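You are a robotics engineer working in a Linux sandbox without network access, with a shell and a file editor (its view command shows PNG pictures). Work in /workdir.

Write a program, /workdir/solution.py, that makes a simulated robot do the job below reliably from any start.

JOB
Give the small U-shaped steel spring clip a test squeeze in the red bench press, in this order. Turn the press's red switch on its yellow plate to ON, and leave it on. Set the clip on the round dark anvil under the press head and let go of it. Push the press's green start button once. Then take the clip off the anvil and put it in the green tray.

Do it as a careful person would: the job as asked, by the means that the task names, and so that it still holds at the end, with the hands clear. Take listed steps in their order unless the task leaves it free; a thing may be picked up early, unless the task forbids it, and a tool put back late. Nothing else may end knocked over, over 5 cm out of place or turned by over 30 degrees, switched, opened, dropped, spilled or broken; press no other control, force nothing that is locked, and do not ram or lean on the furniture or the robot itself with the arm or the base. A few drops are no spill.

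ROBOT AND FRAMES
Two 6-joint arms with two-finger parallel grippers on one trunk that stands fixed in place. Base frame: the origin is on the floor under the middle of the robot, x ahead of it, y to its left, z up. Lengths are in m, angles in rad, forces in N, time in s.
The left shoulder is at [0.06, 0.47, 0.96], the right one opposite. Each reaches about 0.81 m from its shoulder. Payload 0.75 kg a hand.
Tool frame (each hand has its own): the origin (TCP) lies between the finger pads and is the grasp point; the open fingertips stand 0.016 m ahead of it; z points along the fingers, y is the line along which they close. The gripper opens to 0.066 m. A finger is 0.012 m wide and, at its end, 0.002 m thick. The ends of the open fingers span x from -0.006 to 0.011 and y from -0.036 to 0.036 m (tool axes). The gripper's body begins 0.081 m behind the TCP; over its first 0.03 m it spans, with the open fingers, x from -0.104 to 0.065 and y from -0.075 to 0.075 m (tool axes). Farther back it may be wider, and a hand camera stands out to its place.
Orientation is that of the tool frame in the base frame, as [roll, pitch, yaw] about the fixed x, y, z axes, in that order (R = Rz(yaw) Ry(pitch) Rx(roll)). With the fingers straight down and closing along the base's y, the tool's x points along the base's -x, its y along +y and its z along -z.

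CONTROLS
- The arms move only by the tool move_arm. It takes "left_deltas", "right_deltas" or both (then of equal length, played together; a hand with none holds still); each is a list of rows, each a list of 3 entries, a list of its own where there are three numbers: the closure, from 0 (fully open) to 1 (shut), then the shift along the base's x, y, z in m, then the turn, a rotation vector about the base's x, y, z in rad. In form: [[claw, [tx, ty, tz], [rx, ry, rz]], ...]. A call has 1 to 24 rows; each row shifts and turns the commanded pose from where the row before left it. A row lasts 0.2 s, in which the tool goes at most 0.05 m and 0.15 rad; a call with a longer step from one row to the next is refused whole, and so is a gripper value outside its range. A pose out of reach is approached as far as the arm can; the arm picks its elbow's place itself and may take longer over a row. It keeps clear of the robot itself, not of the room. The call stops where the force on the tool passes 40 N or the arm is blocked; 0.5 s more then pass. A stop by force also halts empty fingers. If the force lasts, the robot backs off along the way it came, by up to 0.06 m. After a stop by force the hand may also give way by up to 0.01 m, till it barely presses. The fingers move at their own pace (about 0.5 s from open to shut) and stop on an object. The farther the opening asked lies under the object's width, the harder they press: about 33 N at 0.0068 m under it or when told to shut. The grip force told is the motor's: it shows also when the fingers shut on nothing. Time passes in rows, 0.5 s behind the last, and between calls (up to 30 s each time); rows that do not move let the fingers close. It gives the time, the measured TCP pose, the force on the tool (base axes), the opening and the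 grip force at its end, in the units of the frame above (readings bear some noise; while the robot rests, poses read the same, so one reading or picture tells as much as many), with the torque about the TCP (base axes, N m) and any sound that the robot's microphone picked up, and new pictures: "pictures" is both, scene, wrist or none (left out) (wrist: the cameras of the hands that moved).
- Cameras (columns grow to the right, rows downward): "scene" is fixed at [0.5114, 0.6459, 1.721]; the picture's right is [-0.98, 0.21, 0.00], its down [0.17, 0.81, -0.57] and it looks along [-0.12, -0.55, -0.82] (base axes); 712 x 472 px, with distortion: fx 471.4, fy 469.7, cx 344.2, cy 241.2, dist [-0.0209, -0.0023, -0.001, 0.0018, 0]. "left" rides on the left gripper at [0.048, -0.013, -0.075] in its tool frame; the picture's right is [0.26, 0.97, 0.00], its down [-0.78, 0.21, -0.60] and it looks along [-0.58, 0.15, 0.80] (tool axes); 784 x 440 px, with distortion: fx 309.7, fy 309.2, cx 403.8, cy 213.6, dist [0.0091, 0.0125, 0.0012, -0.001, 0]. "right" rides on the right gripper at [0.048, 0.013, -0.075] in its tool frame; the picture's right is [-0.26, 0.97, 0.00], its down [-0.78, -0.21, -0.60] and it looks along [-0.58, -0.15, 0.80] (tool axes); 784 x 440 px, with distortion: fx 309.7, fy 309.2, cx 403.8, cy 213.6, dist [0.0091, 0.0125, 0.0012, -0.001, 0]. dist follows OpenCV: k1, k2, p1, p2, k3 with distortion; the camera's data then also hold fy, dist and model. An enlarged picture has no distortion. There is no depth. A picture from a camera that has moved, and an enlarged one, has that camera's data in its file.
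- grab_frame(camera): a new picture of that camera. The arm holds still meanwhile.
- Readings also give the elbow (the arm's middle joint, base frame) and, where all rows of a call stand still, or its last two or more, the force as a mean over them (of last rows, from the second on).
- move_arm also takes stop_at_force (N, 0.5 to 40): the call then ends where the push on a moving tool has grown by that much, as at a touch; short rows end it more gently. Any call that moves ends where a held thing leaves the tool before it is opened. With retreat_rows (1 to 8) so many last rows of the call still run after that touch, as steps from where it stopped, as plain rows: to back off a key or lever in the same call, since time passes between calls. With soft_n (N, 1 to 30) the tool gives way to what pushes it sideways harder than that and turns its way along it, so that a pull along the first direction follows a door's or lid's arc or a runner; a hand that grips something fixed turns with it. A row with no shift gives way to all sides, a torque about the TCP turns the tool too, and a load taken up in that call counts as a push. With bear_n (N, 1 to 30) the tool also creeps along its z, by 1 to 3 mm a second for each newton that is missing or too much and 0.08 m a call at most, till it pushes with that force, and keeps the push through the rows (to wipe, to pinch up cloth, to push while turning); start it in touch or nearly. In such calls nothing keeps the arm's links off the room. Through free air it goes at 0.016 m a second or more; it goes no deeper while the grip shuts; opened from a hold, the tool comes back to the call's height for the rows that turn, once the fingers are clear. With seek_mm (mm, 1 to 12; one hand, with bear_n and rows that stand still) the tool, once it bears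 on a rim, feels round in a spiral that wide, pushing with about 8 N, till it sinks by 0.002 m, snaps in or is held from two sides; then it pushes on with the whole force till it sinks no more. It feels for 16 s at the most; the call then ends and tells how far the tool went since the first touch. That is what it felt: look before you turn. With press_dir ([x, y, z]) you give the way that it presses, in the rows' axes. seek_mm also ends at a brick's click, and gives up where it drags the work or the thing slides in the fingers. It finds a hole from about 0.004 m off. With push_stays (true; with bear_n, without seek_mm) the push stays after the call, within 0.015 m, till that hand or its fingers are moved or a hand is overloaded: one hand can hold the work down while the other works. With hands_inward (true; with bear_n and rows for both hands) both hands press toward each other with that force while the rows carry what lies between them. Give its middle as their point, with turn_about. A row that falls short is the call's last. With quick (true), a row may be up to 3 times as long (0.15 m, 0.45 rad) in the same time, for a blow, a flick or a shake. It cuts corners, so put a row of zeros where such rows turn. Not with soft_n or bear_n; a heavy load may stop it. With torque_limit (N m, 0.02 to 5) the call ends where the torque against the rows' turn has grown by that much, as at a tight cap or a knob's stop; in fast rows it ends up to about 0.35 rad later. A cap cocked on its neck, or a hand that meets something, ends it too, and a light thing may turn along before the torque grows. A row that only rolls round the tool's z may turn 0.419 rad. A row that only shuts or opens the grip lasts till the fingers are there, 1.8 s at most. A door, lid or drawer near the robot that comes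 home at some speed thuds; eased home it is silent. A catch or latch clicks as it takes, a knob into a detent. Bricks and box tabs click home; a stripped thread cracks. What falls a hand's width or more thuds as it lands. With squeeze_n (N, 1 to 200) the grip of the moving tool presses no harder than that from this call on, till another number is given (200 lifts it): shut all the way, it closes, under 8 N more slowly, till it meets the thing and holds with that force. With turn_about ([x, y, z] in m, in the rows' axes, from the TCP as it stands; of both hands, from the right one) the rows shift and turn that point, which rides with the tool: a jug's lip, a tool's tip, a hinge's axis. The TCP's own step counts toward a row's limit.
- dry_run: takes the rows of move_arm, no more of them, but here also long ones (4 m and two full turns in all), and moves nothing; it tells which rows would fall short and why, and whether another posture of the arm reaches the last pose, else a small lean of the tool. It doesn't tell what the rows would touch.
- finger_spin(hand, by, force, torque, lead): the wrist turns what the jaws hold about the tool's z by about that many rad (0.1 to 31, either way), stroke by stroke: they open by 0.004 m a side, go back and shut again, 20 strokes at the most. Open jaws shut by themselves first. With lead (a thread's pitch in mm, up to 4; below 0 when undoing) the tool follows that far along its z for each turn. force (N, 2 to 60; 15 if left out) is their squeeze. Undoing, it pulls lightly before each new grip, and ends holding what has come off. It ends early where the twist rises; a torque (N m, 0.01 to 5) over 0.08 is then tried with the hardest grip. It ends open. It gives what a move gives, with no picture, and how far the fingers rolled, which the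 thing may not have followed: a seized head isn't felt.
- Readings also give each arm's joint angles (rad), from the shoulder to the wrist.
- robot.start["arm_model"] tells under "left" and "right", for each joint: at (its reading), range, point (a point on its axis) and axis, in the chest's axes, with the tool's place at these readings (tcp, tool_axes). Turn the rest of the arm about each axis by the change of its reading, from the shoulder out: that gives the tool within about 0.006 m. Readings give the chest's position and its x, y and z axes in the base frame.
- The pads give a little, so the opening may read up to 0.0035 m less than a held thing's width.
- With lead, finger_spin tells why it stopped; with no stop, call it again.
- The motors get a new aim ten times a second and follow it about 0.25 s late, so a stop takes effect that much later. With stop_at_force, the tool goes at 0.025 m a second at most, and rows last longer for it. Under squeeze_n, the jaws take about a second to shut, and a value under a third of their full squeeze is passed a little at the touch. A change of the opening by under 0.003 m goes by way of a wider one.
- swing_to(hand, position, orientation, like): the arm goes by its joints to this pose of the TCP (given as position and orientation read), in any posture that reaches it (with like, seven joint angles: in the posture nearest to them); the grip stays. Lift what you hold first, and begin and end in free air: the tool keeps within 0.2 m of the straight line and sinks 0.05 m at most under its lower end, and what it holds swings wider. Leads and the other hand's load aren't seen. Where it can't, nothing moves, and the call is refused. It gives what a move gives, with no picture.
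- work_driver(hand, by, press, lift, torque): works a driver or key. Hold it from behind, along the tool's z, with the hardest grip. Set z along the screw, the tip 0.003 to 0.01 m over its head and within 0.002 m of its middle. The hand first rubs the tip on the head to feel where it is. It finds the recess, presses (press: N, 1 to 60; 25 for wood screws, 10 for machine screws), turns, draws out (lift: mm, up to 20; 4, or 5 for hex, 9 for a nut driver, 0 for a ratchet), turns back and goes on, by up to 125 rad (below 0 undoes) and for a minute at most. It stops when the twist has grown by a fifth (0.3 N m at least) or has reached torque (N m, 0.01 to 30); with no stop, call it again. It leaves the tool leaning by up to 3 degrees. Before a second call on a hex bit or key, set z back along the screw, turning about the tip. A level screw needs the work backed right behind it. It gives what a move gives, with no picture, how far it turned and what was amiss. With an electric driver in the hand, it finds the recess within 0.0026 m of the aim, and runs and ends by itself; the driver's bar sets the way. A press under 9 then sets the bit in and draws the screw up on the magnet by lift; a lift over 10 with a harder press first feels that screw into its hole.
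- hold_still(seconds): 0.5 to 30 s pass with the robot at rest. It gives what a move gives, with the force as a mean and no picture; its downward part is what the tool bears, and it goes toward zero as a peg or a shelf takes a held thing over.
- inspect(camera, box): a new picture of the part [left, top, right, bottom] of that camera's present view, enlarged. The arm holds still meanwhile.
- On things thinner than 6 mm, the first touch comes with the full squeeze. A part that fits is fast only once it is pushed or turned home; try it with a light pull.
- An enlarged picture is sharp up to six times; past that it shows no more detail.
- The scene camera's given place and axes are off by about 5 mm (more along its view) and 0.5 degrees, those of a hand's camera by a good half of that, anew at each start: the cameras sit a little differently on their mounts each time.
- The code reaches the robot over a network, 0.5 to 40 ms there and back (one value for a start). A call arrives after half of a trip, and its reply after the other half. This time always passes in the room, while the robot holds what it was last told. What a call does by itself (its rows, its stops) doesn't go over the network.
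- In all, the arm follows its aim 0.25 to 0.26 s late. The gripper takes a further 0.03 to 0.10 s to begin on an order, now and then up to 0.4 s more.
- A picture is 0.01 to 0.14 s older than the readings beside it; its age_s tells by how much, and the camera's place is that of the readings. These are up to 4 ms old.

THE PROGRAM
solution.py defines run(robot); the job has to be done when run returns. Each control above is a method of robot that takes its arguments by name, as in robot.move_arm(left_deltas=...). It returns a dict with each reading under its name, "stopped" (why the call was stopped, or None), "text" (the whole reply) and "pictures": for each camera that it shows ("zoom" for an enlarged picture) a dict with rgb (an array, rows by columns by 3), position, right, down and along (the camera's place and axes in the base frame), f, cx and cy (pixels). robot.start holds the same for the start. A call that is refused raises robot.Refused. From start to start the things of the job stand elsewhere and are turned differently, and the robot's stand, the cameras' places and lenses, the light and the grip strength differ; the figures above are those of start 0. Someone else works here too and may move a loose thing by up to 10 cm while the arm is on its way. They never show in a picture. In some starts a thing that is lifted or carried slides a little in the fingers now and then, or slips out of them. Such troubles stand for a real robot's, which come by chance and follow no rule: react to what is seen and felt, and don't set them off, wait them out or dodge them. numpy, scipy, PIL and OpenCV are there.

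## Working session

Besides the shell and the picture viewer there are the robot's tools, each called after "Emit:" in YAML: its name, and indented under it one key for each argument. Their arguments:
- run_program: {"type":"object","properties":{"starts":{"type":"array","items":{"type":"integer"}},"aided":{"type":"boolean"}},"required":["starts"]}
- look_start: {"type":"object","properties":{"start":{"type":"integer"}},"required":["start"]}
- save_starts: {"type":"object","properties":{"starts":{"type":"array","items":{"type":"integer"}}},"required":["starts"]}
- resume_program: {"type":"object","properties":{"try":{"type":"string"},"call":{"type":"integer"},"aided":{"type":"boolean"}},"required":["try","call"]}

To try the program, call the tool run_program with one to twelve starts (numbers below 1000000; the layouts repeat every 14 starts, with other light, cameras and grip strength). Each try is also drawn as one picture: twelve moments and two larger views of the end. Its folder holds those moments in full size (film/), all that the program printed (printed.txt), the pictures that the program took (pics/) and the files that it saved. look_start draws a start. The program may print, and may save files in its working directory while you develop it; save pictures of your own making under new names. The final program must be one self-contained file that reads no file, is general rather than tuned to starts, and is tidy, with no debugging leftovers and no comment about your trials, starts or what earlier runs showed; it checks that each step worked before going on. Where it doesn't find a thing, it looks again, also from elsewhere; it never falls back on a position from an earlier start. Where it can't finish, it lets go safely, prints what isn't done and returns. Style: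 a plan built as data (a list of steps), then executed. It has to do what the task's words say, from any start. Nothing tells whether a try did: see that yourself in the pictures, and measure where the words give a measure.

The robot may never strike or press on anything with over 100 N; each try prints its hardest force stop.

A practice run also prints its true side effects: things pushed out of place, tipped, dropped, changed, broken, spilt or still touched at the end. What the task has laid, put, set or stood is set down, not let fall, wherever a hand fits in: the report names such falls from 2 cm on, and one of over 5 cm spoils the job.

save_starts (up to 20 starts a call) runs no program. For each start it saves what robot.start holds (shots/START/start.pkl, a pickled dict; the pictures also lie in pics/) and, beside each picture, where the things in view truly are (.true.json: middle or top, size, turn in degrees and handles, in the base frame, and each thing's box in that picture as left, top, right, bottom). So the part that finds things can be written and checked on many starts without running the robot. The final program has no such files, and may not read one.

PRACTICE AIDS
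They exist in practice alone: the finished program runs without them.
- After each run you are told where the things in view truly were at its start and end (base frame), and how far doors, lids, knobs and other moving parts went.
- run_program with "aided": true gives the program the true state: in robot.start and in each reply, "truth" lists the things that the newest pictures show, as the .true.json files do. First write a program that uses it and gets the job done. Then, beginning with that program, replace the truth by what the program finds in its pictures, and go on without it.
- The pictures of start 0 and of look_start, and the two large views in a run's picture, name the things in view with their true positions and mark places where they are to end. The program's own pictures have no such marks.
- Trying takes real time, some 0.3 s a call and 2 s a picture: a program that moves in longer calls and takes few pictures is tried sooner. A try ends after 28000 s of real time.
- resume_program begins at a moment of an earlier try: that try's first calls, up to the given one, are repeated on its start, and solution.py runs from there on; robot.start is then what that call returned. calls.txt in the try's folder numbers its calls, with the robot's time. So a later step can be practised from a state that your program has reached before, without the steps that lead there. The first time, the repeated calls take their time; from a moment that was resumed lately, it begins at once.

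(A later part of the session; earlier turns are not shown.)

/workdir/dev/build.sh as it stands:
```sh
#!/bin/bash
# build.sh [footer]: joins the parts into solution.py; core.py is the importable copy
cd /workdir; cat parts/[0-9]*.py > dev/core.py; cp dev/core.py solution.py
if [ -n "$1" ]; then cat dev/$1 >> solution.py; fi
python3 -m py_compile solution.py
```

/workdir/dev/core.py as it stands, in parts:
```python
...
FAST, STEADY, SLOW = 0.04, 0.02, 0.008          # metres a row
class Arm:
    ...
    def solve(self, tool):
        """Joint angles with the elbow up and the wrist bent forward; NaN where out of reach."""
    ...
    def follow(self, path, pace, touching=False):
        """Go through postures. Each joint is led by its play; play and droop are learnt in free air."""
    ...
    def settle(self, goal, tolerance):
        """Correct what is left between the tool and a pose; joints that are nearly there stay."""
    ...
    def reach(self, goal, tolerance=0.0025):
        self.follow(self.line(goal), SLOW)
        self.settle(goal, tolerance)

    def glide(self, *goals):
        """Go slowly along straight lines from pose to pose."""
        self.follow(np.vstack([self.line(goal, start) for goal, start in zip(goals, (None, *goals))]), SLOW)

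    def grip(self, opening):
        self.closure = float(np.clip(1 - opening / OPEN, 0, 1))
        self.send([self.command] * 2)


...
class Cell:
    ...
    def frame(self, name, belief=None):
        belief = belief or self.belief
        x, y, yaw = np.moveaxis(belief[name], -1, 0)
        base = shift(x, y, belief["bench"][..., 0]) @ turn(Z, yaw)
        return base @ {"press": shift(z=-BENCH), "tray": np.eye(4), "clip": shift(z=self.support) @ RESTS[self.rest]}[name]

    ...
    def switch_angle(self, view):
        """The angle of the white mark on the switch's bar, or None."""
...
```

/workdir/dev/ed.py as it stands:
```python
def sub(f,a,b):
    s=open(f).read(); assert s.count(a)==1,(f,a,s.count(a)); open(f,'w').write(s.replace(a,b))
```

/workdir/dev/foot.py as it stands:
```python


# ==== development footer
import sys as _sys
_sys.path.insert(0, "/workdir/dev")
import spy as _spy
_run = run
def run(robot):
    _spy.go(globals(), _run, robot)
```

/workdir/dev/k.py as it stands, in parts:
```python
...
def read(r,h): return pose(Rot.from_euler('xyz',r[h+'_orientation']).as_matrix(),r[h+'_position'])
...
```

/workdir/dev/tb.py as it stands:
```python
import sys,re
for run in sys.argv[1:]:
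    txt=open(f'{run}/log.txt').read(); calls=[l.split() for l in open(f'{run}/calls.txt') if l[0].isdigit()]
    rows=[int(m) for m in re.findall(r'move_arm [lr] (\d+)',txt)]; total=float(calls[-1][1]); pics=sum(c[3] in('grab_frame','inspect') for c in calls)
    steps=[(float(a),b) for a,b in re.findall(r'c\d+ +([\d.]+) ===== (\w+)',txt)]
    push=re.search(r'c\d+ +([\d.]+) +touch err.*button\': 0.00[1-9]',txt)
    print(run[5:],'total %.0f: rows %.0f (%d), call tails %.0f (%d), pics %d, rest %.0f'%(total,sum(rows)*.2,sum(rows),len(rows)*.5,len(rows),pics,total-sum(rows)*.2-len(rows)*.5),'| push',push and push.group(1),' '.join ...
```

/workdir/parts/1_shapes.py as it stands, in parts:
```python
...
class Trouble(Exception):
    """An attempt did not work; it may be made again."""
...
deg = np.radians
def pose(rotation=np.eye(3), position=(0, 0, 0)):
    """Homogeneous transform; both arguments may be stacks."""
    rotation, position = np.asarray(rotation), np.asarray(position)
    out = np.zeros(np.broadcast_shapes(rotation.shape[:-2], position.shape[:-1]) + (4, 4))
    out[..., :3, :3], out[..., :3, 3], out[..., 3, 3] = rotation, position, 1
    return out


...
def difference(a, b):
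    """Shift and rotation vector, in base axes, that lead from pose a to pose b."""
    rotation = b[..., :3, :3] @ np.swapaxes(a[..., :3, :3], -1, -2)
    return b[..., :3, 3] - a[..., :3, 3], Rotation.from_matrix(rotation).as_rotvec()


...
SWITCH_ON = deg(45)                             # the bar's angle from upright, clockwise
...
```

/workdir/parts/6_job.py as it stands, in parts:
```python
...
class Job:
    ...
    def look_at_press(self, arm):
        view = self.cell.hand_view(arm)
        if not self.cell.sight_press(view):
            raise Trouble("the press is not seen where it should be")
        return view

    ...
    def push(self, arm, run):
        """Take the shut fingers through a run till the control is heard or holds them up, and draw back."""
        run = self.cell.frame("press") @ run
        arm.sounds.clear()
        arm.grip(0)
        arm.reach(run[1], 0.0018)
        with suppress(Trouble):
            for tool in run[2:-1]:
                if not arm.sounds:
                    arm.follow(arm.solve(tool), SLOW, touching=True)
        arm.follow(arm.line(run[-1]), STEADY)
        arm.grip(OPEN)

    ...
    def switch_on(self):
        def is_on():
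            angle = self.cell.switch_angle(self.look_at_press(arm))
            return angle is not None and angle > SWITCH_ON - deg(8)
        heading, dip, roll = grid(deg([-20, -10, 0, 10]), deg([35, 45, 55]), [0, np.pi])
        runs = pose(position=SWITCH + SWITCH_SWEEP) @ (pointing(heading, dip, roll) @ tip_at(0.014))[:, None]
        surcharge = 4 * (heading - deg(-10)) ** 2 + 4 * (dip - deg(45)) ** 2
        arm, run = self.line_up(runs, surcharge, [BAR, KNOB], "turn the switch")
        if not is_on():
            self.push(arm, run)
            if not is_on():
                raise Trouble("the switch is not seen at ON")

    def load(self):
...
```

Emit:
run_program:
  starts: [20,21,32,33]
  aided: true

```text
start 20: the program ran to its end; ended at 238 s after 126 calls; force stops 0; side effects: none; picture: runs/019_start20/film.png
truly, at the start (base frame, m): rivet press power switch middle [0.397, -0.005, 0.9], turned to 0.0 degrees (shut 0.0, open 90.0); u-shaped spacer middle [0.358, 0.127, 0.881], turned 81.0 degrees; rivet anvil top [0.51, -0.07, 0.96], turned -90.0 degrees; rivet press start button middle [0.403, -0.075, 0.893], slid to -0.0 (shut 0.0, open 0.004); kit tray top [0.719, 0.298, 0.864], turned -138.0 degrees; rivet snap middle [0.51, -0.07, 1.101], slid to 0.0 (shut 0.0, open 0.054)
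truly, at the end (base frame, m): rivet press power switch middle [0.397, -0.005, 0.9], turned to 90.0 degrees (shut 0.0, open 90.0); u-shaped spacer middle [0.69, 0.269, 0.885], turned -48.0 degrees; rivet anvil top [0.51, -0.07, 0.96], turned -90.0 degrees; rivet press start button middle [0.403, -0.075, 0.893], slid to -0.0 (shut 0.0, open 0.004); kit tray top [0.719, 0.298, 0.864], turned -138.0 degrees
truly, parts that move: rivet press power switch turns from 0 (shut) to 90 (open) degrees: 0 at the start, 0 to 90 on the way, 90 at the end; rivet press start button slides from 0 (shut) to 4 (open) mm: -0 at the start, -0 to 4 on the way, -0 at the end; rivet snap slides from 0 (shut) to 54 (open) mm: 0 at the start, 0 to 52.3 on the way, 0 at the end; hinge leaves drawer slides from 0 (shut) to 368 (open) mm: 0 at the start, 0 to 0 on the way, 0 at the end; u bolts drawer slides from 0 (shut) to 368 (open) mm: 0 at the start, 0 to 0 on the way, 0 at the end
Done.

start 21: the program ran to its end; ended at 243 s after 145 calls; force stops 0; side effects: none; picture: runs/019_start21/film.png
truly, at the start (base frame, m): rivet press power switch middle [0.397, -0.155, 0.9], turned to 0.0 degrees (shut 0.0, open 90.0); u-shaped spacer middle [0.561, -0.056, 0.881], turned 70.0 degrees; rivet anvil top [0.51, -0.22, 0.96], turned -90.0 degrees; rivet press start button middle [0.403, -0.225, 0.893], slid to -0.0 (shut 0.0, open 0.004); kit tray top [0.631, 0.297, 0.864], turned 175.0 degrees; rivet snap middle [0.51, -0.22, 1.101], slid to 0.0 (shut 0.0, open 0.054)
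truly, at the end (base frame, m): rivet press power switch middle [0.397, -0.155, 0.9], turned to 90.0 degrees (shut 0.0, open 90.0); u-shaped spacer middle [0.626, 0.299, 0.885], turned -5.0 degrees; rivet anvil top [0.51, -0.22, 0.96], turned -90.0 degrees; kit tray top [0.631, 0.297, 0.864], turned 175.0 degrees; rivet snap middle [0.51, -0.22, 1.101], slid to 0.0 (shut 0.0, open 0.054)
truly, parts that move: rivet press power switch turns from 0 (shut) to 90 (open) degrees: 0 at the start, 0 to 90 on the way, 90 at the end; rivet press start button slides from 0 (shut) to 4 (open) mm: -0 at the start, -0 to 4 on the way, -0 at the end; rivet snap slides from 0 (shut) to 54 (open) mm: 0 at the start, 0 to 52.3 on the way, 0 at the end; hinge leaves drawer slides from 0 (shut) to 368 (open) mm: 0 at the start, 0 to 0 on the way, 0 at the end; u bolts drawer slides from 0 (shut) to 368 (open) mm: 0 at the start, 0 to 0 on the way, 0 at the end
Done.

start 32: the program ran to its end; ended at 245 s after 137 calls; force stops 0; side effects: none; picture: runs/019_start32/film.png
truly, at the start (base frame, m): rivet press power switch middle [0.297, -0.155, 0.9], turned to 0.0 degrees (shut 0.0, open 90.0); u-shaped spacer middle [0.384, 0.006, 0.881], turned 113.0 degrees; rivet anvil top [0.41, -0.22, 0.96], turned -90.0 degrees; rivet press start button middle [0.303, -0.225, 0.893], slid to -0.0 (shut 0.0, open 0.004); kit tray top [0.576, 0.252, 0.864], turned -167.0 degrees; rivet snap middle [0.41, -0.22, 1.101], slid to 0.0 (shut 0.0, open 0.054); kit tray middle [0.576, 0.252, 0.895], turned -167.0 degrees
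truly, at the end (base frame, m): rivet press power switch middle [0.297, -0.155, 0.9], turned to 90.0 degrees (shut 0.0, open 90.0); u-shaped spacer middle [0.576, 0.249, 0.885], turned -17.0 degrees; rivet anvil top [0.41, -0.22, 0.96], turned -90.0 degrees; rivet press start button middle [0.303, -0.225, 0.893], slid to -0.0 (shut 0.0, open 0.004); kit tray top [0.576, 0.252, 0.864], turned -167.0 degrees; rivet snap middle [0.41, -0.22, 1.101], slid to 0.0 (shut 0.0, open 0.054)
truly, parts that move: rivet press power switch turns from 0 (shut) to 90 (open) degrees: 0 at the start, 0 to 90 on the way, 90 at the end; rivet press start button slides from 0 (shut) to 4 (open) mm: -0 at the start, -0 to 4 on the way, -0 at the end; rivet snap slides from 0 (shut) to 54 (open) mm: 0 at the start, 0 to 52.3 on the way, 0 at the end; hinge leaves drawer slides from 0 (shut) to 368 (open) mm: 0 at the start, 0 to 0 on the way, 0 at the end; u bolts drawer slides from 0 (shut) to 368 (open) mm: 0 at the start, 0 to 0 on the way, 0 at the end
Done.

start 33: the program ran to its end; ended at 280 s after 150 calls; force stops 0; side effects: none; picture: runs/019_start33/film.png
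truly, at the start (base frame, m): rivet press power switch middle [0.497, -0.155, 0.9], turned to 0.0 degrees (shut 0.0, open 90.0); u-shaped spacer middle [0.531, 0.148, 0.881], turned -107.0 degrees; rivet anvil top [0.61, -0.22, 0.96], turned -90.0 degrees; rivet press start button middle [0.503, -0.225, 0.893], slid to -0.0 (shut 0.0, open 0.004); kit tray top [0.77, 0.347, 0.864], turned -114.0 degrees; rivet snap middle [0.61, -0.22, 1.101], slid to 0.0 (shut 0.0, open 0.054)
truly, at the end (base frame, m): rivet press power switch middle [0.497, -0.155, 0.9], turned to 90.0 degrees (shut 0.0, open 90.0); u-shaped spacer middle [0.755, 0.314, 0.885], turned -23.0 degrees; rivet anvil top [0.61, -0.22, 0.96], turned -90.0 degrees; rivet press start button middle [0.503, -0.225, 0.893], slid to -0.0 (shut 0.0, open 0.004); kit tray top [0.77, 0.347, 0.864], turned -114.0 degrees
truly, parts that move: rivet press power switch turns from 0 (shut) to 90 (open) degrees: 0 at the start, 0 to 90 on the way, 90 at the end; rivet press start button slides from 0 (shut) to 4 (open) mm: -0 at the start, -0 to 4 on the way, -0 at the end; rivet snap slides from 0 (shut) to 54 (open) mm: 0 at the start, 0 to 52.3 on the way, 0 at the end; hinge leaves drawer slides from 0 (shut) to 368 (open) mm: 0 at the start, 0 to 0 on the way, 0 at the end; u bolts drawer slides from 0 (shut) to 368 (open) mm: 0 at the start, 0 to 0 on the way, 0 at the end
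Trouble, trying to turn the switch to ON: the switch is not seen at ON.
Done.
```

```bash
cd /workdir; python3 dev/tb.py runs/019*; tail -qn1 runs/019*/log.txt; for s in 20 21; do sed -n '1,/===== turn/p' runs/019_start$s/log.txt | grep -v "move_arm.*\] $" | cut -c1-150; done; sed -n '/===== turn/,/===== set/p' runs/019_start33/log.txt | cut -c1-170 | grep -v "move_arm.*\] $"
```

```text
019_start20 total 238: rows 136 (681), call tails 42 (83), pics 42, rest 60 | push 104.4 turn@25 set@44 push@81 wait@107 put@114 clear@232
019_start21 total 243: rows 130 (649), call tails 51 (102), pics 42, rest 62 | push 150.4 turn@16 set@44 push@139 wait@153 put@160 clear@238
019_start32 total 245: rows 140 (702), call tails 48 (97), pics 39, rest 56 | push 143.0 turn@10 set@40 push@132 wait@146 put@153 clear@240
019_start33 total 280: rows 161 (805), call tails 54 (108), pics 41, rest 65 | push 166.3 turn@8 turn@40 set@60 push@155 wait@169 put@177 clear@272
 364 c126 237.6 end cpu 45 thread 45
 384 c145 243.0 end cpu 46 thread 46
 378 c137 245.0 end cpu 43 thread 43
 415 c150 280.2 end cpu 43 thread 43
   0 c0     0.0 ===== find the press, the tray and the clip
   3 c1     0.0 find press #1 True [497.  -85.5  -0.7] t0.5
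   3 c1     0.0 travel left (0.24,0.47,1.17) h0 d90 q[  0 -29  96   0 113   0]
   6 c2     4.1   settled [-0.5 -0.9 -5.6] [ 0.8 -0.2  0.2]
   6 c2     4.1 travel right (0.24,-0.47,1.17) h0 d90 q[  0 -29  96   0 113   0]
  11 c4     8.3   settled [-0.5 -1.2 -3.9] [-1.1 -0.2 -0. ]
  13 c5     8.3 find press #2 True [497.5 -85.8  -0.8] t0.5
  14 c5     8.3 find tray #2 True [711.4 282.   41.7] t0.6
  14 c5     8.3 == locate_clip
  20 c7     8.3 clip #4 None False q -0.06 0.35 124 rest 0  t2.5
  27 c9     8.3 clip #6 None False q -0.01 0.40 154 rest 0  t2.9
  33 c11    8.3 clip #8 None False q -0.06 0.35 125 rest 0  t1.5
  40 c13    8.3 clip #10 None False q -0.11 0.32 141 rest 0  t3.5
  43 c14    8.3 == look_by_hand
  43 c14    8.3 travel left (0.30,-0.00,1.09) h-30 d60 q[ 70  18  65 -19  74  41]
  47 c15   22.6   settled [ 5.1 -0.1  8.9] [-0.5  0.   1.1]
  50 c16   22.6 press #12 True ['0.95/419'] moved [-14.9 -17.9   3. ] [ 0.2 -2.  -4.3] dq [ 2.2  0.2 -0.3 -1.1 -1.1 -2.1] lens [ 4.6  1.  -3.3] t0.6
  50 c16   22.6 travel left (0.25,0.11,1.02) h-15 d70 q[ 70   1  99 -17  69  60]
  52 c17   25.1   settled [ 2.2  1.5 -4.9] [0.2 0.8 0.2]
  54 c18   25.1 press #13 True ['0.99/163'] moved [-3.4 -1.4 -1.2] [-0.   0.3 -0.1] dq [ 1.9  0.1 -0.2 -0.6 -1.3 -2.8] lens [ 4.6  1.  -3.3] t0.1
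  59 c19   25.1 clip #14 left True q 0.46 0.70 151 rest 0 err [ 1.2 -1.   0. ] yaw 0.2 (true [-152.  197.  -79.] 81.0 tilt 0) t3.3
  63 c20   25.1 clip #15 left True q 0.74 0.90 146 rest 0 err [ 3.  -0.9  0. ] yaw -0.1 (true [-152.  197.  -79.] 81.0 tilt 0) t1.0
  63 c20   25.1 ===== turn the switch to ON
   0 c0     0.0 ===== find the press, the tray and the clip
   3 c1     0.0 find press #1 True [ 521.4 -223.5    0.5] t0.7
   3 c1     0.0 travel left (0.24,0.47,1.17) h0 d90 q[  0 -29  96   0 113   0]
   6 c2     4.4   settled [ 2.7 -0.3 -5.1] [ 0.9 -0.2 -0.1]
   6 c2     4.4 travel right (0.24,-0.47,1.17) h0 d90 q[  0 -29  96   0 113   0]
  10 c4     7.7   settled [-0.2  0.3 -1.4] [-0.8 -0.2 -0.3]
  12 c5     7.7 find press #2 True [ 522.  -222.7    0.1] t0.5
  13 c5     7.7 find tray #2 True [637.3 299.3  -4.8] t0.8
  13 c5     7.7 == locate_clip
  19 c7     7.7 clip #4 None False q -0.30 0.18 136 rest 0  t2.1
  22 c8     7.7 == look_by_hand
  22 c8     7.7 travel right (0.31,-0.27,1.09) h15 d60 q[ 49 -24 112 -18  67  38]
  26 c9    13.1   settled [3.  2.4 3.4] [ 0.3 -0.2 -0.4]
  28 c10   13.1 press #6 True ['0.97/424'] moved [  9.1 -10.   -4.3] [ 2.8  4.1 -2.2] dq [-2.2  0.2 -0.1  4.6  0.8  0.9] lens [ 2.1  0.6 -2.3] t0.1
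  28 c10   13.1 travel right (0.33,-0.04,1.02) h15 d70 q[ 63  21  72 -15  75  51]
  31 c11   15.8   settled [ 1.6 -4.4  5.5] [ 0.2  0.8 -0.1]
  33 c12   15.8 press #7 True ['0.95/218'] moved [-0.9  0.3  5.2] [0.1 0.  0. ] dq [-1.9 -0.6 -0.   4.6  1.4  1. ] lens [ 2.1  0.6 -2.3] t0.2
  41 c13   15.8 clip #8 right True q 0.42 0.68 148 rest 0 err [-0.2  0.1  0. ] yaw 0.7 (true [ 51. 164. -79.] 70.0 tilt 0) t5.4
  45 c14   15.8 clip #9 right True q 0.68 0.87 145 rest 0 err [ 0.6 -0.3  0. ] yaw 0.8 (true [ 51. 164. -79.] 70.0 tilt 0) t1.2
  45 c14   15.8 ===== turn the switch to ON
  27 c7     7.9 ===== turn the switch to ON
  27 c7     7.9 travel right (0.40,-0.26,1.09) h15 d60 q[ 37 -10 101 -12  62  26]
  30 c8    16.1   settled [ 5.7 -1.2  5.9] [ 0.3 -0.3 -1.1]
  32 c9    16.1 press #6 True ['0.92/440'] moved [ 1.4  4.5 -0.1] [-0.6 -1.3  0.6] dq [ 0.6  0.1 -0.  -1.4 -0.7  0.3] lens [ 1.3 -1.7  1.6] t0.1
  32 c9    16.1 travel right (0.43,-0.11,0.96) h-10 d45 q[ 59  22  89 -49  60 -88]
  38 c11   23.0   settled [ 1.8 -4.5  1.7] [ 0.8 -0.2  0.7]
  40 c12   23.0 press #7 True ['0.95/106'] moved [-0.4  0.9 -1.4] [0.3 0.3 0.1] dq [ 0.5  0.2 -0.  -1.  -1.   0.2] lens [ 1.3 -1.7  1.6] t0.1
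  40 c12   23.0 switch #7 -46 true 0.0
  46 c16   29.2   settled [-0.4  1.5 -0.2] [-0.4 -0.1  0.6]
  47 c17   30.1    touch err [-0.2  0.2 -0.7 -0.1 -0.2  0.3] [3.6 1.9 2.7] {'er switch': 0.5, 'rt button': -0.0, 'ivet snap': 0.0}
  49 c18   31.1    touch err [-0.5  0.2 -0.8 -0.   0.1  0.6] [ 5.2 -0.4  3. ] {'er switch': 11.2, 'rt button': -0.0, 'ivet snap': 0.0}
  50 c19   32.0    touch err [-0.6  0.3 -0.9  0.1 -0.   0.2] [ 5.7 -0.6  2.1] {'er switch': 32.7, 'rt button': -0.0, 'ivet snap': 0.0}
  51 c20   33.0    touch err [-0.5  0.3 -0.8 -0.3 -0.   0.4] [ 5.8 -0.4  2.5] {'er switch': 58.0, 'rt button': -0.0, 'ivet snap': 0.0}
  53 c21   34.0    touch err [-0.9  0.5 -0.7 -0.2  0.2  0.4] [ 7.1 -4.7 -0. ] {'er switch': 71.7, 'rt button': -0.0, 'ivet snap': 0.0}
  54 c22   34.9    touch err [-1.2  0.3 -0.5  0.4  0.3  0.2] [ 7.3 -7.9 -0.9] {'er switch': 73.1, 'rt button': -0.0, 'ivet snap': 0.0}
  57 c23   36.1    touch err [-1.6  0.2 -0.3  0.4  0.4  0.7] [  8.3 -11.5  -1.5] {'er switch': 73.2, 'rt button': -0.0, 'ivet snap': 0.0}
  63 c26   39.8 press #8 True ['0.93/204'] moved [0.2 0.7 0.4] [-0.  -0.1  0.2] dq [ 0.6  0.3 -0.1 -1.1 -1.1  0.1] lens [ 1.3 -1.5  1.2] t0.1
  63 c26   39.8 switch #8 36 true 82.6
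  63 c26   39.8 PRINT Trouble, trying to turn the switch to ON: the switch is not seen at ON.
  63 c26   39.8 == recover
  63 c26   39.8 ===== turn the switch to ON
  63 c26   39.8 travel right (0.43,-0.11,0.97) h-10 d45 q[ 59  22  88 -49  61  91]
  70 c28   47.6   settled [-1.2 -2.2  0.7] [-1.6  1.4 -0.8]
  73 c29   47.6 press #9 True ['0.88/392'] moved [ 0.3  0.7 -0.7] [-0.5 -0.2  0.2] dq [ 0.7  0.5 -0.3 -1.4 -0.9 -0.1] lens [ 1.3 -1.6  1.3] t0.1
  73 c29   47.6 switch #9 36 true 82.6
  77 c31   52.1   settled [-0.4  1.1  0.6] [ 0.3  0.1 -0.3]
  78 c32   53.1    touch err [-0.1  0.1 -0.1  0.1 -0.3 -0.1] [ 0.8  0.9 -0.5] {'er switch': 82.6, 'rt button': -0.0, 'ivet snap': 0.0}
  79 c33   53.8    touch err [-0.1  0.1 -0.3  0.2 -0.2 -0.4] [1.2 0.9 0.4] {'er switch': 82.6, 'rt button': -0.0, 'ivet snap': 0.0}
  80 c34   54.8    touch err [-0.2  0.2 -0.4  0.2 -0.3 -0.6] [ 2.1  1.  -0.3] {'er switch': 82.6, 'rt button': -0.0, 'ivet snap': 0.0}
  81 c35   55.7    touch err [-0.1  0.2 -0.3  0.  -0.2 -0.4] [ 1.6  1.2 -0. ] {'er switch': 82.6, 'rt button': -0.0, 'ivet snap': 0.0}
  82 c36   56.5      move_arm r 1 claw 1.00 w 0.3 F [11.4 16.  -2.6] {'heard': 'click'}
  82 c36   56.5    touch err [-0.3  0.3 -0.1 -0.4 -0.2  0.1] [ 2.5 -1.7 -1.9] {'er switch': 90.0, 'rt button': -0.0, 'ivet snap': 0.0}
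  87 c39   60.2 press #10 True ['0.89/414'] moved [-0.3  0.3 -0.4] [ 0.2  0.  -0.1] dq [ 0.7  0.4 -0.2 -1.3 -0.9  0. ] lens [ 1.3 -1.6  1.2] t0.1
  87 c39   60.2 switch #10 44 true 90.0
  87 c39   60.2 ===== set the clip on the anvil
```

```bash
cd /workdir && cat > dev/t25.py <<'E'
import sys,re,glob,numpy as np
for run in sys.argv[1:]:
    txt=open(run+'/log.txt').read()
    for blk in re.split(r'switch #\d+ ',txt)[1:]:
        blk=blk.split('===== set')[0]
        rows=re.findall(r"touch err \[.*?\] \[(.*?)\] \{.*?switch': ([-\d.]+)",blk)
        if rows: print(run[5:].ljust(12),'click' if 'click' in blk else '-----',' | '.join('%2.0f %3.0f %2.0f %2.0f°'%(*map(float,r[0].split()),float(r[1])) for r in rows))
E
python3 dev/t25.py runs/01[349]_* runs/015_start2[0-25689] runs/015_start3*
```

```text
013_start2   click  0  -0 -2  0° |  1  -2 -1  5° |  2  -1 -4 33° |  2  -3 -3 50° |  2  -3 -4 76° |  2  -4 -4 90°
013_start3   -----  2  -1  9 19° |  4   0 15 30° |  7  -2 20 42°
013_start3   click  2  -0 -1 56° |  1  -1 -0 56° |  1  -1 -0 56° |  2  -1 -0 57° |  3  -2 -3 80° |  3  -4 -4 90°
013_start5   click -1  -0  0  0° |  1  -4  2  5° |  2  -4  0 25° |  2  -4 -0 50° |  2  -6 -2 70° |  2  -6 -4 90°
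013_start6   click -0  -0 -0  0° | -1  -3  2  0° | -1  -5  1 15° | -1  -2 -2 54° | -1  -2 -2 81° | -1  -3 -3 90°
013_start7   click  1   0  0  1° |  1  -1 -0 17° |  2  -1  0 37° |  2  -1  0 60° |  3  -3 -2 90°
014_start10  click -1  -2  1  0° | -2  -1 -0  0° | -1  -2 -2 21° | -1  -4 -2 40° | -1  -5 -4 60° | -1  -5 -5 72° | -1  -7 -4 90°
014_start11  click  0  -2 -1  0° |  0  -1 -1  0° |  1  -4 -1  2° |  2  -5 -5 30° |  1  -4 -7 55° |  1  -5 -5 68° |  1  -5 -4 90°
014_start12  click -1  -1  1  0° | -0  -2  2  5° |  0  -3  0 27° |  1  -3  0 51° |  1  -4 -2 73° |  1  -4 -3 90°
014_start13  click -0  -0 -3  0° | -1  -2 -3  0° |  1  -3 -5 19° |  1  -4 -6 43° |  1  -4 -8 66° |  0  -2 -6 90°
014_start4   click  1   1 -1  0° |  2  -1 -1 12° |  2  -1 -3 34° |  2  -1 -2 58° |  2  -1 -3 86° |  1  -3 -4 90°
014_start8   click  1   1  2  0° |  1  -4  6  2° |  1  -1  2 36° |  1  -1  3 61° |  0  -2  1 90°
014_start9   click  1   0 -2  0° |  2  -1 -3 12° |  2  -0 -4 36° |  3  -1 -3 58° |  4  -3 -5 79° |  3  -4 -5 90°
019_start20  click -0   0  2 -0° | -0  -4  6  1° | -0  -2  2 37° | -0  -1  3 62° | -2  -4  1 90°
019_start21  click  1  -1 -2  0° |  1  -1 -2  0° |  2  -4 -2 10° |  2  -4 -5 37° |  2  -5 -8 56° |  2  -6 -6 66° |  2  -8 -7 80°
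019_start32  click  1   0 -2  0° |  1  -2 -2 12° |  2  -2 -3 34° |  2  -1 -2 61° |  2  -2 -4 90°
019_start33  -----  4   2  3  0° |  5  -0  3 11° |  6  -1  2 33° |  6  -0  2 58° |  7  -5 -0 72° |  7  -8 -1 73° |  8 -12 -2 73°
019_start33  click  1   1 -0 83° |  1   1  0 83° |  2   1 -0 83° |  2   1 -0 83° |  2  -2 -2 90°
015_start20  click  2  -1  2  0° |  2  -3  1 13° |  3  -3  1 33° |  3  -4  1 54° |  4  -5 -1 84° |  4  -6 -4 90°
015_start21  click  0   1  1  0° |  2  -0  2  7° |  2  -2  1 26° |  2  -1  0 52° |  3  -3 -1 73° |  3  -5 -3 80° |  2  -6 -5 90°
015_start22  click  2  -0  3  0° |  1  -3  4 13° |  1  -1  2 42° |  1  -2  4 62° |  0  -5  2 90°
015_start25  click  0  -1 -1  0° |  1  -3 -0  2° |  2  -4 -2 23° |  2  -3 -3 50° |  2  -4 -5 71° |  2  -5 -4 90°
015_start26  click  1   0 -0  1° |  2  -1 -1 16° |  1  -1 -2 39° |  2  -1 -0 63° |  2  -1 -2 90°
015_start28  click -1   0 -2  0° | -1   1 -2  0° |  0  -3 -2 10° |  0  -1 -6 46° |  0  -3 -7 60° |  1  -0 -3 90°
015_start29  click  1  -1  2  0° |  1  -5  5  1° |  0  -5  3 25° |  1  -2  2 62° |  0  -5  0 90°
015_start30  ----- -0  -2 -2  0° | -0  -2 -2  0° |  0  -3 -3  2° |  1  -5 -5 11° |  2  -5 -9 24° |  2  -8 -11 25° |  2 -10 -14 26°
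015_start30  click -1  -2 -2 34° | -0  -0 -3 34° | -1  -1 -3 34° | -0  -3 -4 48° |  0  -4 -6 66° |  0  -5 -7 75° |  0  -5 -7 90°
015_start31  click -0  -0  1  0° |  0  -4  5  0° |  0  -3  1 31° |  0  -1  1 61° | -2  -1 -1 90°
```

```bash
cd /workdir && cat > /tmp/e.py <<'E'
import sys; sys.path.insert(0,'/workdir/dev')
from ed import sub
f='parts/6_job.py'
sub(f,'''        run = self.cell.frame("press") @ run
        arm.sounds.clear()
        arm.grip(0)
        arm.reach(run[1], 0.0018)
        with suppress(Trouble):
            for tool in run[2:-1]:
                if not arm.sounds:
                    arm.follow(arm.solve(tool), SLOW, touching=True)
''','''        run, nudge = self.cell.frame("press") @ run, np.zeros(3)
        arm.sounds.clear()
        arm.grip(0)
        arm.glide(run[0], run[1])
        arm.settle(run[1], 0.0018)
        with suppress(Trouble):
            for tool in run[2:-1]:
                if not arm.sounds:
                    arm.follow(arm.solve(pose(position=nudge) @ tool), SLOW, touching=True)
                    nudge = np.clip(nudge + (0.6, 0, 0.4) * difference(arm.tool, tool)[0], -0.003, 0.003)
''')
sub(f,'''        def is_on():
            angle = self.cell.switch_angle(self.look_at_press(arm))
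            return angle is not None and angle > SWITCH_ON - deg(8)
''','''        def is_on(slack):
            angle = self.cell.switch_angle(self.look_at_press(arm))
            return angle is not None and angle > SWITCH_ON - slack
''')
sub(f,'''        if not is_on():
            self.push(arm, run)
            if not is_on():
                raise Trouble("the switch is not seen at ON")
''','''        if is_on(deg(4)):
            return
        for again in (False, True):
            self.push(arm, run)
            if is_on(deg(8 if arm.sounds or again else 2)):
                return
        raise Trouble("the switch is not seen at ON")
''')
E
python3 /tmp/e.py && bash dev/build.sh foot.py && sed -n '/===== set/,$p' runs/019_start33/log.txt | grep -E "travel|PLAN|==|held|clip #|PRINT" | cut -c1-160
```

```text
  87 c39   60.2 ===== set the clip on the anvil
  89 c40   60.2 PLAN left w44 (0.53,0.15,0.90) h-107 d55 q[ 22  46  57  36  76 -93] -> (0.49,0.04,0.90) h15 d55 q[ 55  48  52 -35  70  80] tot 5.6 t0.4
  89 c40   60.2 == pick
  89 c40   60.2 travel right (0.24,-0.47,1.17) h0 d90 q[  0 -29  96   0 113   0]
  93 c41   65.0 travel left (0.39,-0.12,1.03) h-30 d40 q[ 69  42  46 -36  55  50]
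 100 c43   70.4 travel left (0.55,0.19,0.96) h-107 d55 q[ 18  44  48  35  88 -90]
 111 c46   77.0 clip #13 left True q 0.88 0.85 197 rest 0 err [-1.4  2.1  0. ] yaw 0.8 (true [-79. 368. -79.] -107.0 tilt 0) t1.5
 120 c49   80.9 clip #14 left True q 0.95 0.89 195 rest 0 err [-0.2  0.5  0. ] yaw 0.7 (true [-79. 368. -79.] -107.0 tilt 0) t2.4
 131 c54   90.9 == put
 131 c54   90.9 travel left (0.46,0.03,0.96) h15 d55 q[ 59  44  48 -34  79  77]
 154 c59  104.2 held #15 True q 0.81 0.95 148 slid [-0.4  0.2 -1.9] [-0.  -1.9  0. ] t0.6
 161 c61  107.0 held #16 True q 0.79 0.92 151 slid [-0.4  0.   0.3] [-0.   2.6  0. ] t1.8
 174 c66  114.8 clip #17 left True q 0.98 0.92 190 rest 0 err [2.3 5.  0. ] yaw 0.4 (true [-121.  257.  -79.] 14.0 tilt 0) t1.5
 177 c67  114.8 PLAN right w44 (0.49,0.04,0.90) h14 d25 q[ 61  48  69 -82  42 103] -> (0.61,-0.22,1.00) h-0 d25 q[ 34  23  92 -84  31  99] tot 2.0 t0.8
 177 c67  114.8 == pick
 177 c67  114.8 travel left (0.24,0.47,1.17) h0 d90 q[  0 -29  96   0 113   0]
 184 c68  121.6 travel right (0.43,0.02,0.93) h14 d25 q[ 67  37  83 -83  46 108]
 194 c71  127.9 clip #19 right True q 0.65 0.74 193 rest 0 err [-0.8  1.3  0. ] yaw 0.0 (true [-121.  257.  -79.] 14.0 tilt 0) t1.4
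 200 c73  131.2 clip #20 right True q 0.88 0.87 188 rest 0 err [1.  2.3 0. ] yaw -0.7 (true [-121.  257.  -79.] 14.0 tilt 0) t1.3
 208 c76  138.8 == put
 209 c76  138.8 travel right (0.54,-0.22,1.03) h-0 d25 q[ 39  12 103 -81  36  98]
 219 c79  144.2 held #21 True q 0.75 0.93 142 slid [ 2.1 -0.1 -1.9] [-0.  -5.8  0. ] t0.7
 224 c81  146.9 held #22 True q 0.75 0.93 141 slid [ 0.   0.  -0.1] [-0.  -0.4  0. ] t0.5
 236 c86  154.7 clip #23 right True q 0.54 0.68 190 rest 0 err [ 2.5 -0.3  0. ] yaw -2.2 (true [ 1.  0. 21.] 1.0 tilt 0) t1.0
 238 c87  154.7 ===== push the start button
 238 c87  154.7 travel right (0.42,-0.23,0.94) h-0 d25 q[ 54   8 130 -99  48 134]
 258 c98  169.2 ===== wait for the ram to rise
 266 c100 176.7 ===== put the clip in the tray
 269 c101 176.7 PLAN right w44 (0.61,-0.22,1.00) h-1 d25 q[ 34  24  91 -83  32  99] -> (0.49,0.04,0.90) h15 d25 q[ 61  47  71 -83  41 105] tot 7.2 t0.9
 269 c101 176.7 == pick
 269 c101 176.7 travel right (0.55,-0.22,1.03) h-1 d25 q[ 39  13 101 -80  37  98]
 277 c105 181.7 clip #29 right True q 0.68 0.77 184 rest 0 err [ 2.6 -0.5  0. ] yaw -1.6 (true [ 1.  0. 21.] 1.0 tilt 0) t1.3
 282 c107 185.0 clip #30 right True q 0.73 0.80 183 rest 0 err [ 0.6 -0.4  0. ] yaw -0.6 (true [ 1.  0. 21.] 1.0 tilt 0) t1.1
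 291 c110 192.8 == put
 291 c110 192.8 travel right (0.43,0.02,0.93) h15 d25 q[ 66  36  84 -83  45 109]
 300 c113 198.3 held #31 True q 0.80 0.96 144 slid [ 1.4 -0.3 -1.5] [ 0.  -1.6 -0. ] t0.4
 305 c115 201.1 held #32 True q 0.79 0.95 144 slid [-0.  -0.   0.1] [ 0.  -0.5 -0. ] t0.5
 316 c120 209.0 clip #33 right True q 0.55 0.75 158 rest 0 err [-2.4  2.1  0. ] yaw -0.1 (true [-118.  260.  -79.] 15.0 tilt 0) t1.1
 319 c121 209.0 PLAN left w44 (0.49,0.04,0.89) h15 d45 q[ 58  48  58 -47  67 -90] -> (0.75,0.31,0.90) h-24 d45 q[ 10  54  46  17  37 156] tot 1.8 t0.6
 319 c121 209.0 == pick
 319 c121 209.0 travel right (0.24,-0.47,1.17) h0 d90 q[  0 -29  96   0 113   0]
 326 c123 217.3 travel left (0.44,0.03,0.95) h15 d45 q[ 63  42  59 -46  74 -91]
 337 c127 225.4 clip #35 left True q 0.66 0.80 167 rest 0 err [-0.1  2.1  0. ] yaw 0.2 (true [-118.  260.  -79.] 15.0 tilt 0) t0.6
 343 c129 228.1 clip #36 left True q 0.69 0.83 162 rest 0 err [0.2 2.  0. ] yaw 0.0 (true [-118.  260.  -79.] 15.0 tilt 0) t0.6
 351 c132 235.2 == put
 351 c132 235.2 travel left (0.71,0.33,0.95) h-24 d45 q[  9  38  65  19  35 153]
 391 c140 261.9 held #38 True q 0.53 0.94 98 slid [ 0.7  0.2 -1.2] [-0.   0.8  0. ] t0.3
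 396 c142 264.7 held #39 True q 0.56 0.94 104 slid [-0.3  0.1  0.4] [ 0.  -0.5  0. ] t0.3
 407 c147 272.5 clip #40 left True q 0.76 0.86 165 rest 0 err [-2.2  0.4  0. ] yaw 0.1 (true [145. 534. -75.] -23.0 tilt 0) t0.6
 409 c148 272.5 ===== clear the hands
 409 c148 272.5 travel left (0.24,0.47,1.17) h0 d90 q[  0 -29  96   0 113   0]
 415 c150 280.2 PRINT Done.
```

Emit:
run_program:
  starts: [34,35,36,37,38,39]
  aided: true

```text
start 34: the program ran to its end; ended at 231 s after 117 calls; force stops 0; side effects: none; picture: runs/020_start34/film.png
truly, at the start (base frame, m): rivet press power switch middle [0.397, -0.005, 0.9], turned to 0.0 degrees (shut 0.0, open 90.0); u-shaped spacer middle [0.358, 0.127, 0.881], turned 81.0 degrees; rivet anvil top [0.51, -0.07, 0.96], turned -90.0 degrees; rivet press start button middle [0.403, -0.075, 0.893], slid to -0.0 (shut 0.0, open 0.004); kit tray top [0.719, 0.298, 0.864], turned -138.0 degrees; rivet snap middle [0.51, -0.07, 1.101], slid to 0.0 (shut 0.0, open 0.054)
truly, at the end (base frame, m): rivet press power switch middle [0.397, -0.005, 0.9], turned to 90.0 degrees (shut 0.0, open 90.0); u-shaped spacer middle [0.689, 0.276, 0.885], turned -46.0 degrees; rivet anvil top [0.51, -0.07, 0.96], turned -90.0 degrees; rivet press start button middle [0.403, -0.075, 0.893], slid to -0.0 (shut 0.0, open 0.004); kit tray top [0.719, 0.298, 0.864], turned -138.0 degrees
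truly, parts that move: rivet press power switch turns from 0 (shut) to 90 (open) degrees: 0 at the start, 0 to 90 on the way, 90 at the end; rivet press start button slides from 0 (shut) to 4 (open) mm: -0 at the start, -0 to 4 on the way, -0 at the end; rivet snap slides from 0 (shut) to 54 (open) mm: 0 at the start, 0 to 52.3 on the way, 0 at the end; hinge leaves drawer slides from 0 (shut) to 368 (open) mm: 0 at the start, 0 to 0 on the way, 0 at the end; u bolts drawer slides from 0 (shut) to 368 (open) mm: 0 at the start, 0 to 0 on the way, 0 at the end
Done.

start 35: the program ran to its end; ended at 286 s after 160 calls; force stops 0; side effects: none; picture: runs/020_start35/film.png
truly, at the start (base frame, m): rivet press power switch middle [0.397, -0.155, 0.9], turned to 0.0 degrees (shut 0.0, open 90.0); u-shaped spacer middle [0.561, -0.056, 0.881], turned 70.0 degrees; rivet anvil top [0.51, -0.22, 0.96], turned -90.0 degrees; rivet press start button middle [0.403, -0.225, 0.893], slid to -0.0 (shut 0.0, open 0.004); kit tray top [0.631, 0.297, 0.864], turned 175.0 degrees; rivet snap middle [0.51, -0.22, 1.101], slid to 0.0 (shut 0.0, open 0.054)
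truly, at the end (base frame, m): rivet press power switch middle [0.397, -0.155, 0.9], turned to 90.0 degrees (shut 0.0, open 90.0); u-shaped spacer middle [0.627, 0.301, 0.885], turned -19.0 degrees; rivet anvil top [0.51, -0.22, 0.96], turned -90.0 degrees; rivet press start button middle [0.403, -0.225, 0.893], slid to -0.0 (shut 0.0, open 0.004); kit tray top [0.631, 0.297, 0.864], turned 175.0 degrees; rivet snap middle [0.51, -0.22, 1.101], slid to 0.0 (shut 0.0, open 0.054)
truly, parts that move: rivet press power switch turns from 0 (shut) to 90 (open) degrees: 0 at the start, 0 to 90 on the way, 90 at the end; rivet press start button slides from 0 (shut) to 4 (open) mm: -0 at the start, -0 to 4 on the way, -0 at the end; rivet snap slides from 0 (shut) to 54 (open) mm: 0 at the start, 0 to 52.3 on the way, 0 at the end; hinge leaves drawer slides from 0 (shut) to 368 (open) mm: 0 at the start, 0 to 0 on the way, 0 at the end; u bolts drawer slides from 0 (shut) to 368 (open) mm: 0 at the start, 0 to 0 on the way, 0 at the end
Trouble, trying to set the clip on the anvil: the clip lies otherwise than was thought.
Trouble, trying to set the clip on the anvil: the clip lies otherwise than was thought.
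Trouble, trying to set the clip on the anvil: the clip lies otherwise than was thought.
Trouble, trying to set the clip on the anvil: the clip is not where it should be.
Done.

start 36: the program ran to its end; ended at 207 s after 126 calls; force stops 0; side effects: none; picture: runs/020_start36/film.png
truly, at the start (base frame, m): rivet press power switch middle [0.447, -0.005, 0.9], turned to 0.0 degrees (shut 0.0, open 90.0); u-shaped spacer middle [0.46, 0.218, 0.881], turned -1.0 degrees; rivet anvil top [0.56, -0.07, 0.96], turned -90.0 degrees; rivet press start button middle [0.453, -0.075, 0.893], slid to -0.0 (shut 0.0, open 0.004); kit tray top [0.604, 0.487, 0.864], turned -116.0 degrees; rivet snap middle [0.56, -0.07, 1.101], slid to 0.0 (shut 0.0, open 0.054)
truly, at the end (base frame, m): rivet press power switch middle [0.447, -0.005, 0.9], turned to 90.0 degrees (shut 0.0, open 90.0); u-shaped spacer middle [0.598, 0.486, 0.885], turned 4.0 degrees; rivet anvil top [0.56, -0.07, 0.96], turned -90.0 degrees; rivet press start button middle [0.453, -0.075, 0.893], slid to -0.0 (shut 0.0, open 0.004); kit tray top [0.604, 0.487, 0.864], turned -116.0 degrees
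truly, parts that move: rivet press power switch turns from 0 (shut) to 90 (open) degrees: 0 at the start, 0 to 90 on the way, 90 at the end; rivet press start button slides from 0 (shut) to 4 (open) mm: -0 at the start, -0 to 4 on the way, -0 at the end; rivet snap slides from 0 (shut) to 54 (open) mm: 0 at the start, 0 to 52.3 on the way, 0 at the end; hinge leaves drawer slides from 0 (shut) to 368 (open) mm: 0 at the start, 0 to 0 on the way, 0 at the end; u bolts drawer slides from 0 (shut) to 368 (open) mm: 0 at the start, 0 to 0 on the way, 0 at the end
Done.

start 37: the program ran to its end; ended at 275 s after 159 calls; force stops 0; side effects: none; picture: runs/020_start37/film.png
truly, at the start (base frame, m): rivet press power switch middle [0.397, -0.055, 0.9], turned to 0.0 degrees (shut 0.0, open 90.0); u-shaped spacer middle [0.458, 0.084, 0.881], turned 132.0 degrees; rivet anvil top [0.51, -0.12, 0.96], turned -90.0 degrees; rivet press start button middle [0.403, -0.125, 0.893], slid to -0.0 (shut 0.0, open 0.004); kit tray top [0.737, 0.316, 0.864], turned 146.0 degrees; rivet snap middle [0.51, -0.12, 1.101], slid to 0.0 (shut 0.0, open 0.054)
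truly, at the end (base frame, m): rivet press power switch middle [0.397, -0.055, 0.9], turned to 90.0 degrees (shut 0.0, open 90.0); u-shaped spacer middle [0.739, 0.319, 0.885], turned 146.0 degrees; rivet anvil top [0.51, -0.12, 0.96], turned -90.0 degrees; rivet press start button middle [0.403, -0.125, 0.893], slid to -0.0 (shut 0.0, open 0.004); kit tray top [0.737, 0.316, 0.864], turned 146.0 degrees; rivet snap middle [0.51, -0.12, 1.101], slid to 0.0 (shut 0.0, open 0.054)
truly, parts that move: rivet press power switch turns from 0 (shut) to 90 (open) degrees: 0 at the start, 0 to 90 on the way, 90 at the end; rivet press start button slides from 0 (shut) to 4 (open) mm: -0 at the start, -0 to 4 on the way, -0 at the end; rivet snap slides from 0 (shut) to 54 (open) mm: 0 at the start, 0 to 52.3 on the way, 0 at the end; hinge leaves drawer slides from 0 (shut) to 368 (open) mm: 0 at the start, 0 to 0 on the way, 0 at the end; u bolts drawer slides from 0 (shut) to 368 (open) mm: 0 at the start, 0 to 0 on the way, 0 at the end
Trouble, trying to set the clip on the anvil: the right arm was stopped in row 8 (right hand): the held thing left the tool; the commanded pose is now the measured one.
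Trouble, trying to set the clip on the anvil: the right arm was stopped in row 12 (right hand): the held thing left the tool; the commanded pose is now the measured one.
Done.

start 38: the program ran to its end; ended at 266 s after 155 calls; force stops 0; side effects: none; picture: runs/020_start38/film.png
truly, at the start (base frame, m): rivet press power switch middle [0.397, -0.155, 0.9], turned to 0.0 degrees (shut 0.0, open 90.0); u-shaped spacer middle [0.38, 0.179, 0.881], turned -69.0 degrees; rivet anvil top [0.51, -0.22, 0.96], turned -90.0 degrees; rivet press start button middle [0.403, -0.225, 0.893], slid to -0.0 (shut 0.0, open 0.004); kit tray top [0.757, 0.294, 0.864], turned -54.0 degrees; rivet snap middle [0.51, -0.22, 1.101], slid to 0.0 (shut 0.0, open 0.054)
truly, at the end (base frame, m): rivet press power switch middle [0.397, -0.155, 0.9], turned to 90.0 degrees (shut 0.0, open 90.0); u-shaped spacer middle [0.761, 0.295, 0.885], turned 155.0 degrees; rivet anvil top [0.51, -0.22, 0.96], turned -90.0 degrees; rivet press start button middle [0.403, -0.225, 0.893], slid to -0.0 (shut 0.0, open 0.004); kit tray top [0.757, 0.294, 0.864], turned -54.0 degrees; rivet snap middle [0.51, -0.22, 1.101], slid to 0.0 (shut 0.0, open 0.054)
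truly, parts that move: rivet press power switch turns from 0 (shut) to 90 (open) degrees: 0 at the start, 0 to 90 on the way, 90 at the end; rivet press start button slides from 0 (shut) to 4 (open) mm: -0 at the start, -0 to 4 on the way, -0 at the end; rivet snap slides from 0 (shut) to 54 (open) mm: 0 at the start, 0 to 52.3 on the way, 0 at the end; hinge leaves drawer slides from 0 (shut) to 368 (open) mm: 0 at the start, 0 to 0 on the way, 0 at the end; u bolts drawer slides from 0 (shut) to 368 (open) mm: 0 at the start, 0 to 0 on the way, 0 at the end
Trouble, trying to set the clip on the anvil: the clip has slipped.
Trouble, trying to set the clip on the anvil: the left arm was stopped in row 2 (left hand): the held thing left the tool; the commanded pose is now the measured one.
Done.

start 39: the program ran to its end; ended at 223 s after 127 calls; force stops 0; side effects: none; picture: runs/020_start39/film.png
truly, at the start (base frame, m): rivet press power switch middle [0.397, -0.105, 0.9], turned to 0.0 degrees (shut 0.0, open 90.0); u-shaped spacer middle [0.563, 0.146, 0.881], turned -26.0 degrees; rivet anvil top [0.51, -0.17, 0.96], turned -90.0 degrees; rivet press start button middle [0.403, -0.175, 0.893], slid to -0.0 (shut 0.0, open 0.004); kit tray top [0.773, 0.32, 0.864], turned 0.0 degrees; rivet snap middle [0.51, -0.17, 1.101], slid to 0.0 (shut 0.0, open 0.054)
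truly, at the end (base frame, m): rivet press power switch middle [0.397, -0.105, 0.9], turned to 90.0 degrees (shut 0.0, open 90.0); u-shaped spacer middle [0.691, 0.326, 0.885], turned 0.0 degrees; rivet anvil top [0.51, -0.17, 0.96], turned -90.0 degrees; rivet press start button middle [0.403, -0.175, 0.893], slid to -0.0 (shut 0.0, open 0.004); kit tray top [0.773, 0.32, 0.864], turned 0.0 degrees; rivet snap middle [0.51, -0.17, 1.101], slid to 0.0 (shut 0.0, open 0.054)
truly, parts that move: rivet press power switch turns from 0 (shut) to 90 (open) degrees: 0 at the start, 0 to 90 on the way, 90 at the end; rivet press start button slides from 0 (shut) to 4 (open) mm: -0 at the start, -0 to 4 on the way, -0 at the end; rivet snap slides from 0 (shut) to 54 (open) mm: 0 at the start, 0 to 52.3 on the way, 0 at the end; hinge leaves drawer slides from 0 (shut) to 368 (open) mm: 0 at the start, 0 to 0 on the way, 0 at the end; u bolts drawer slides from 0 (shut) to 368 (open) mm: 0 at the start, 0 to 0 on the way, 0 at the end
Done.
```

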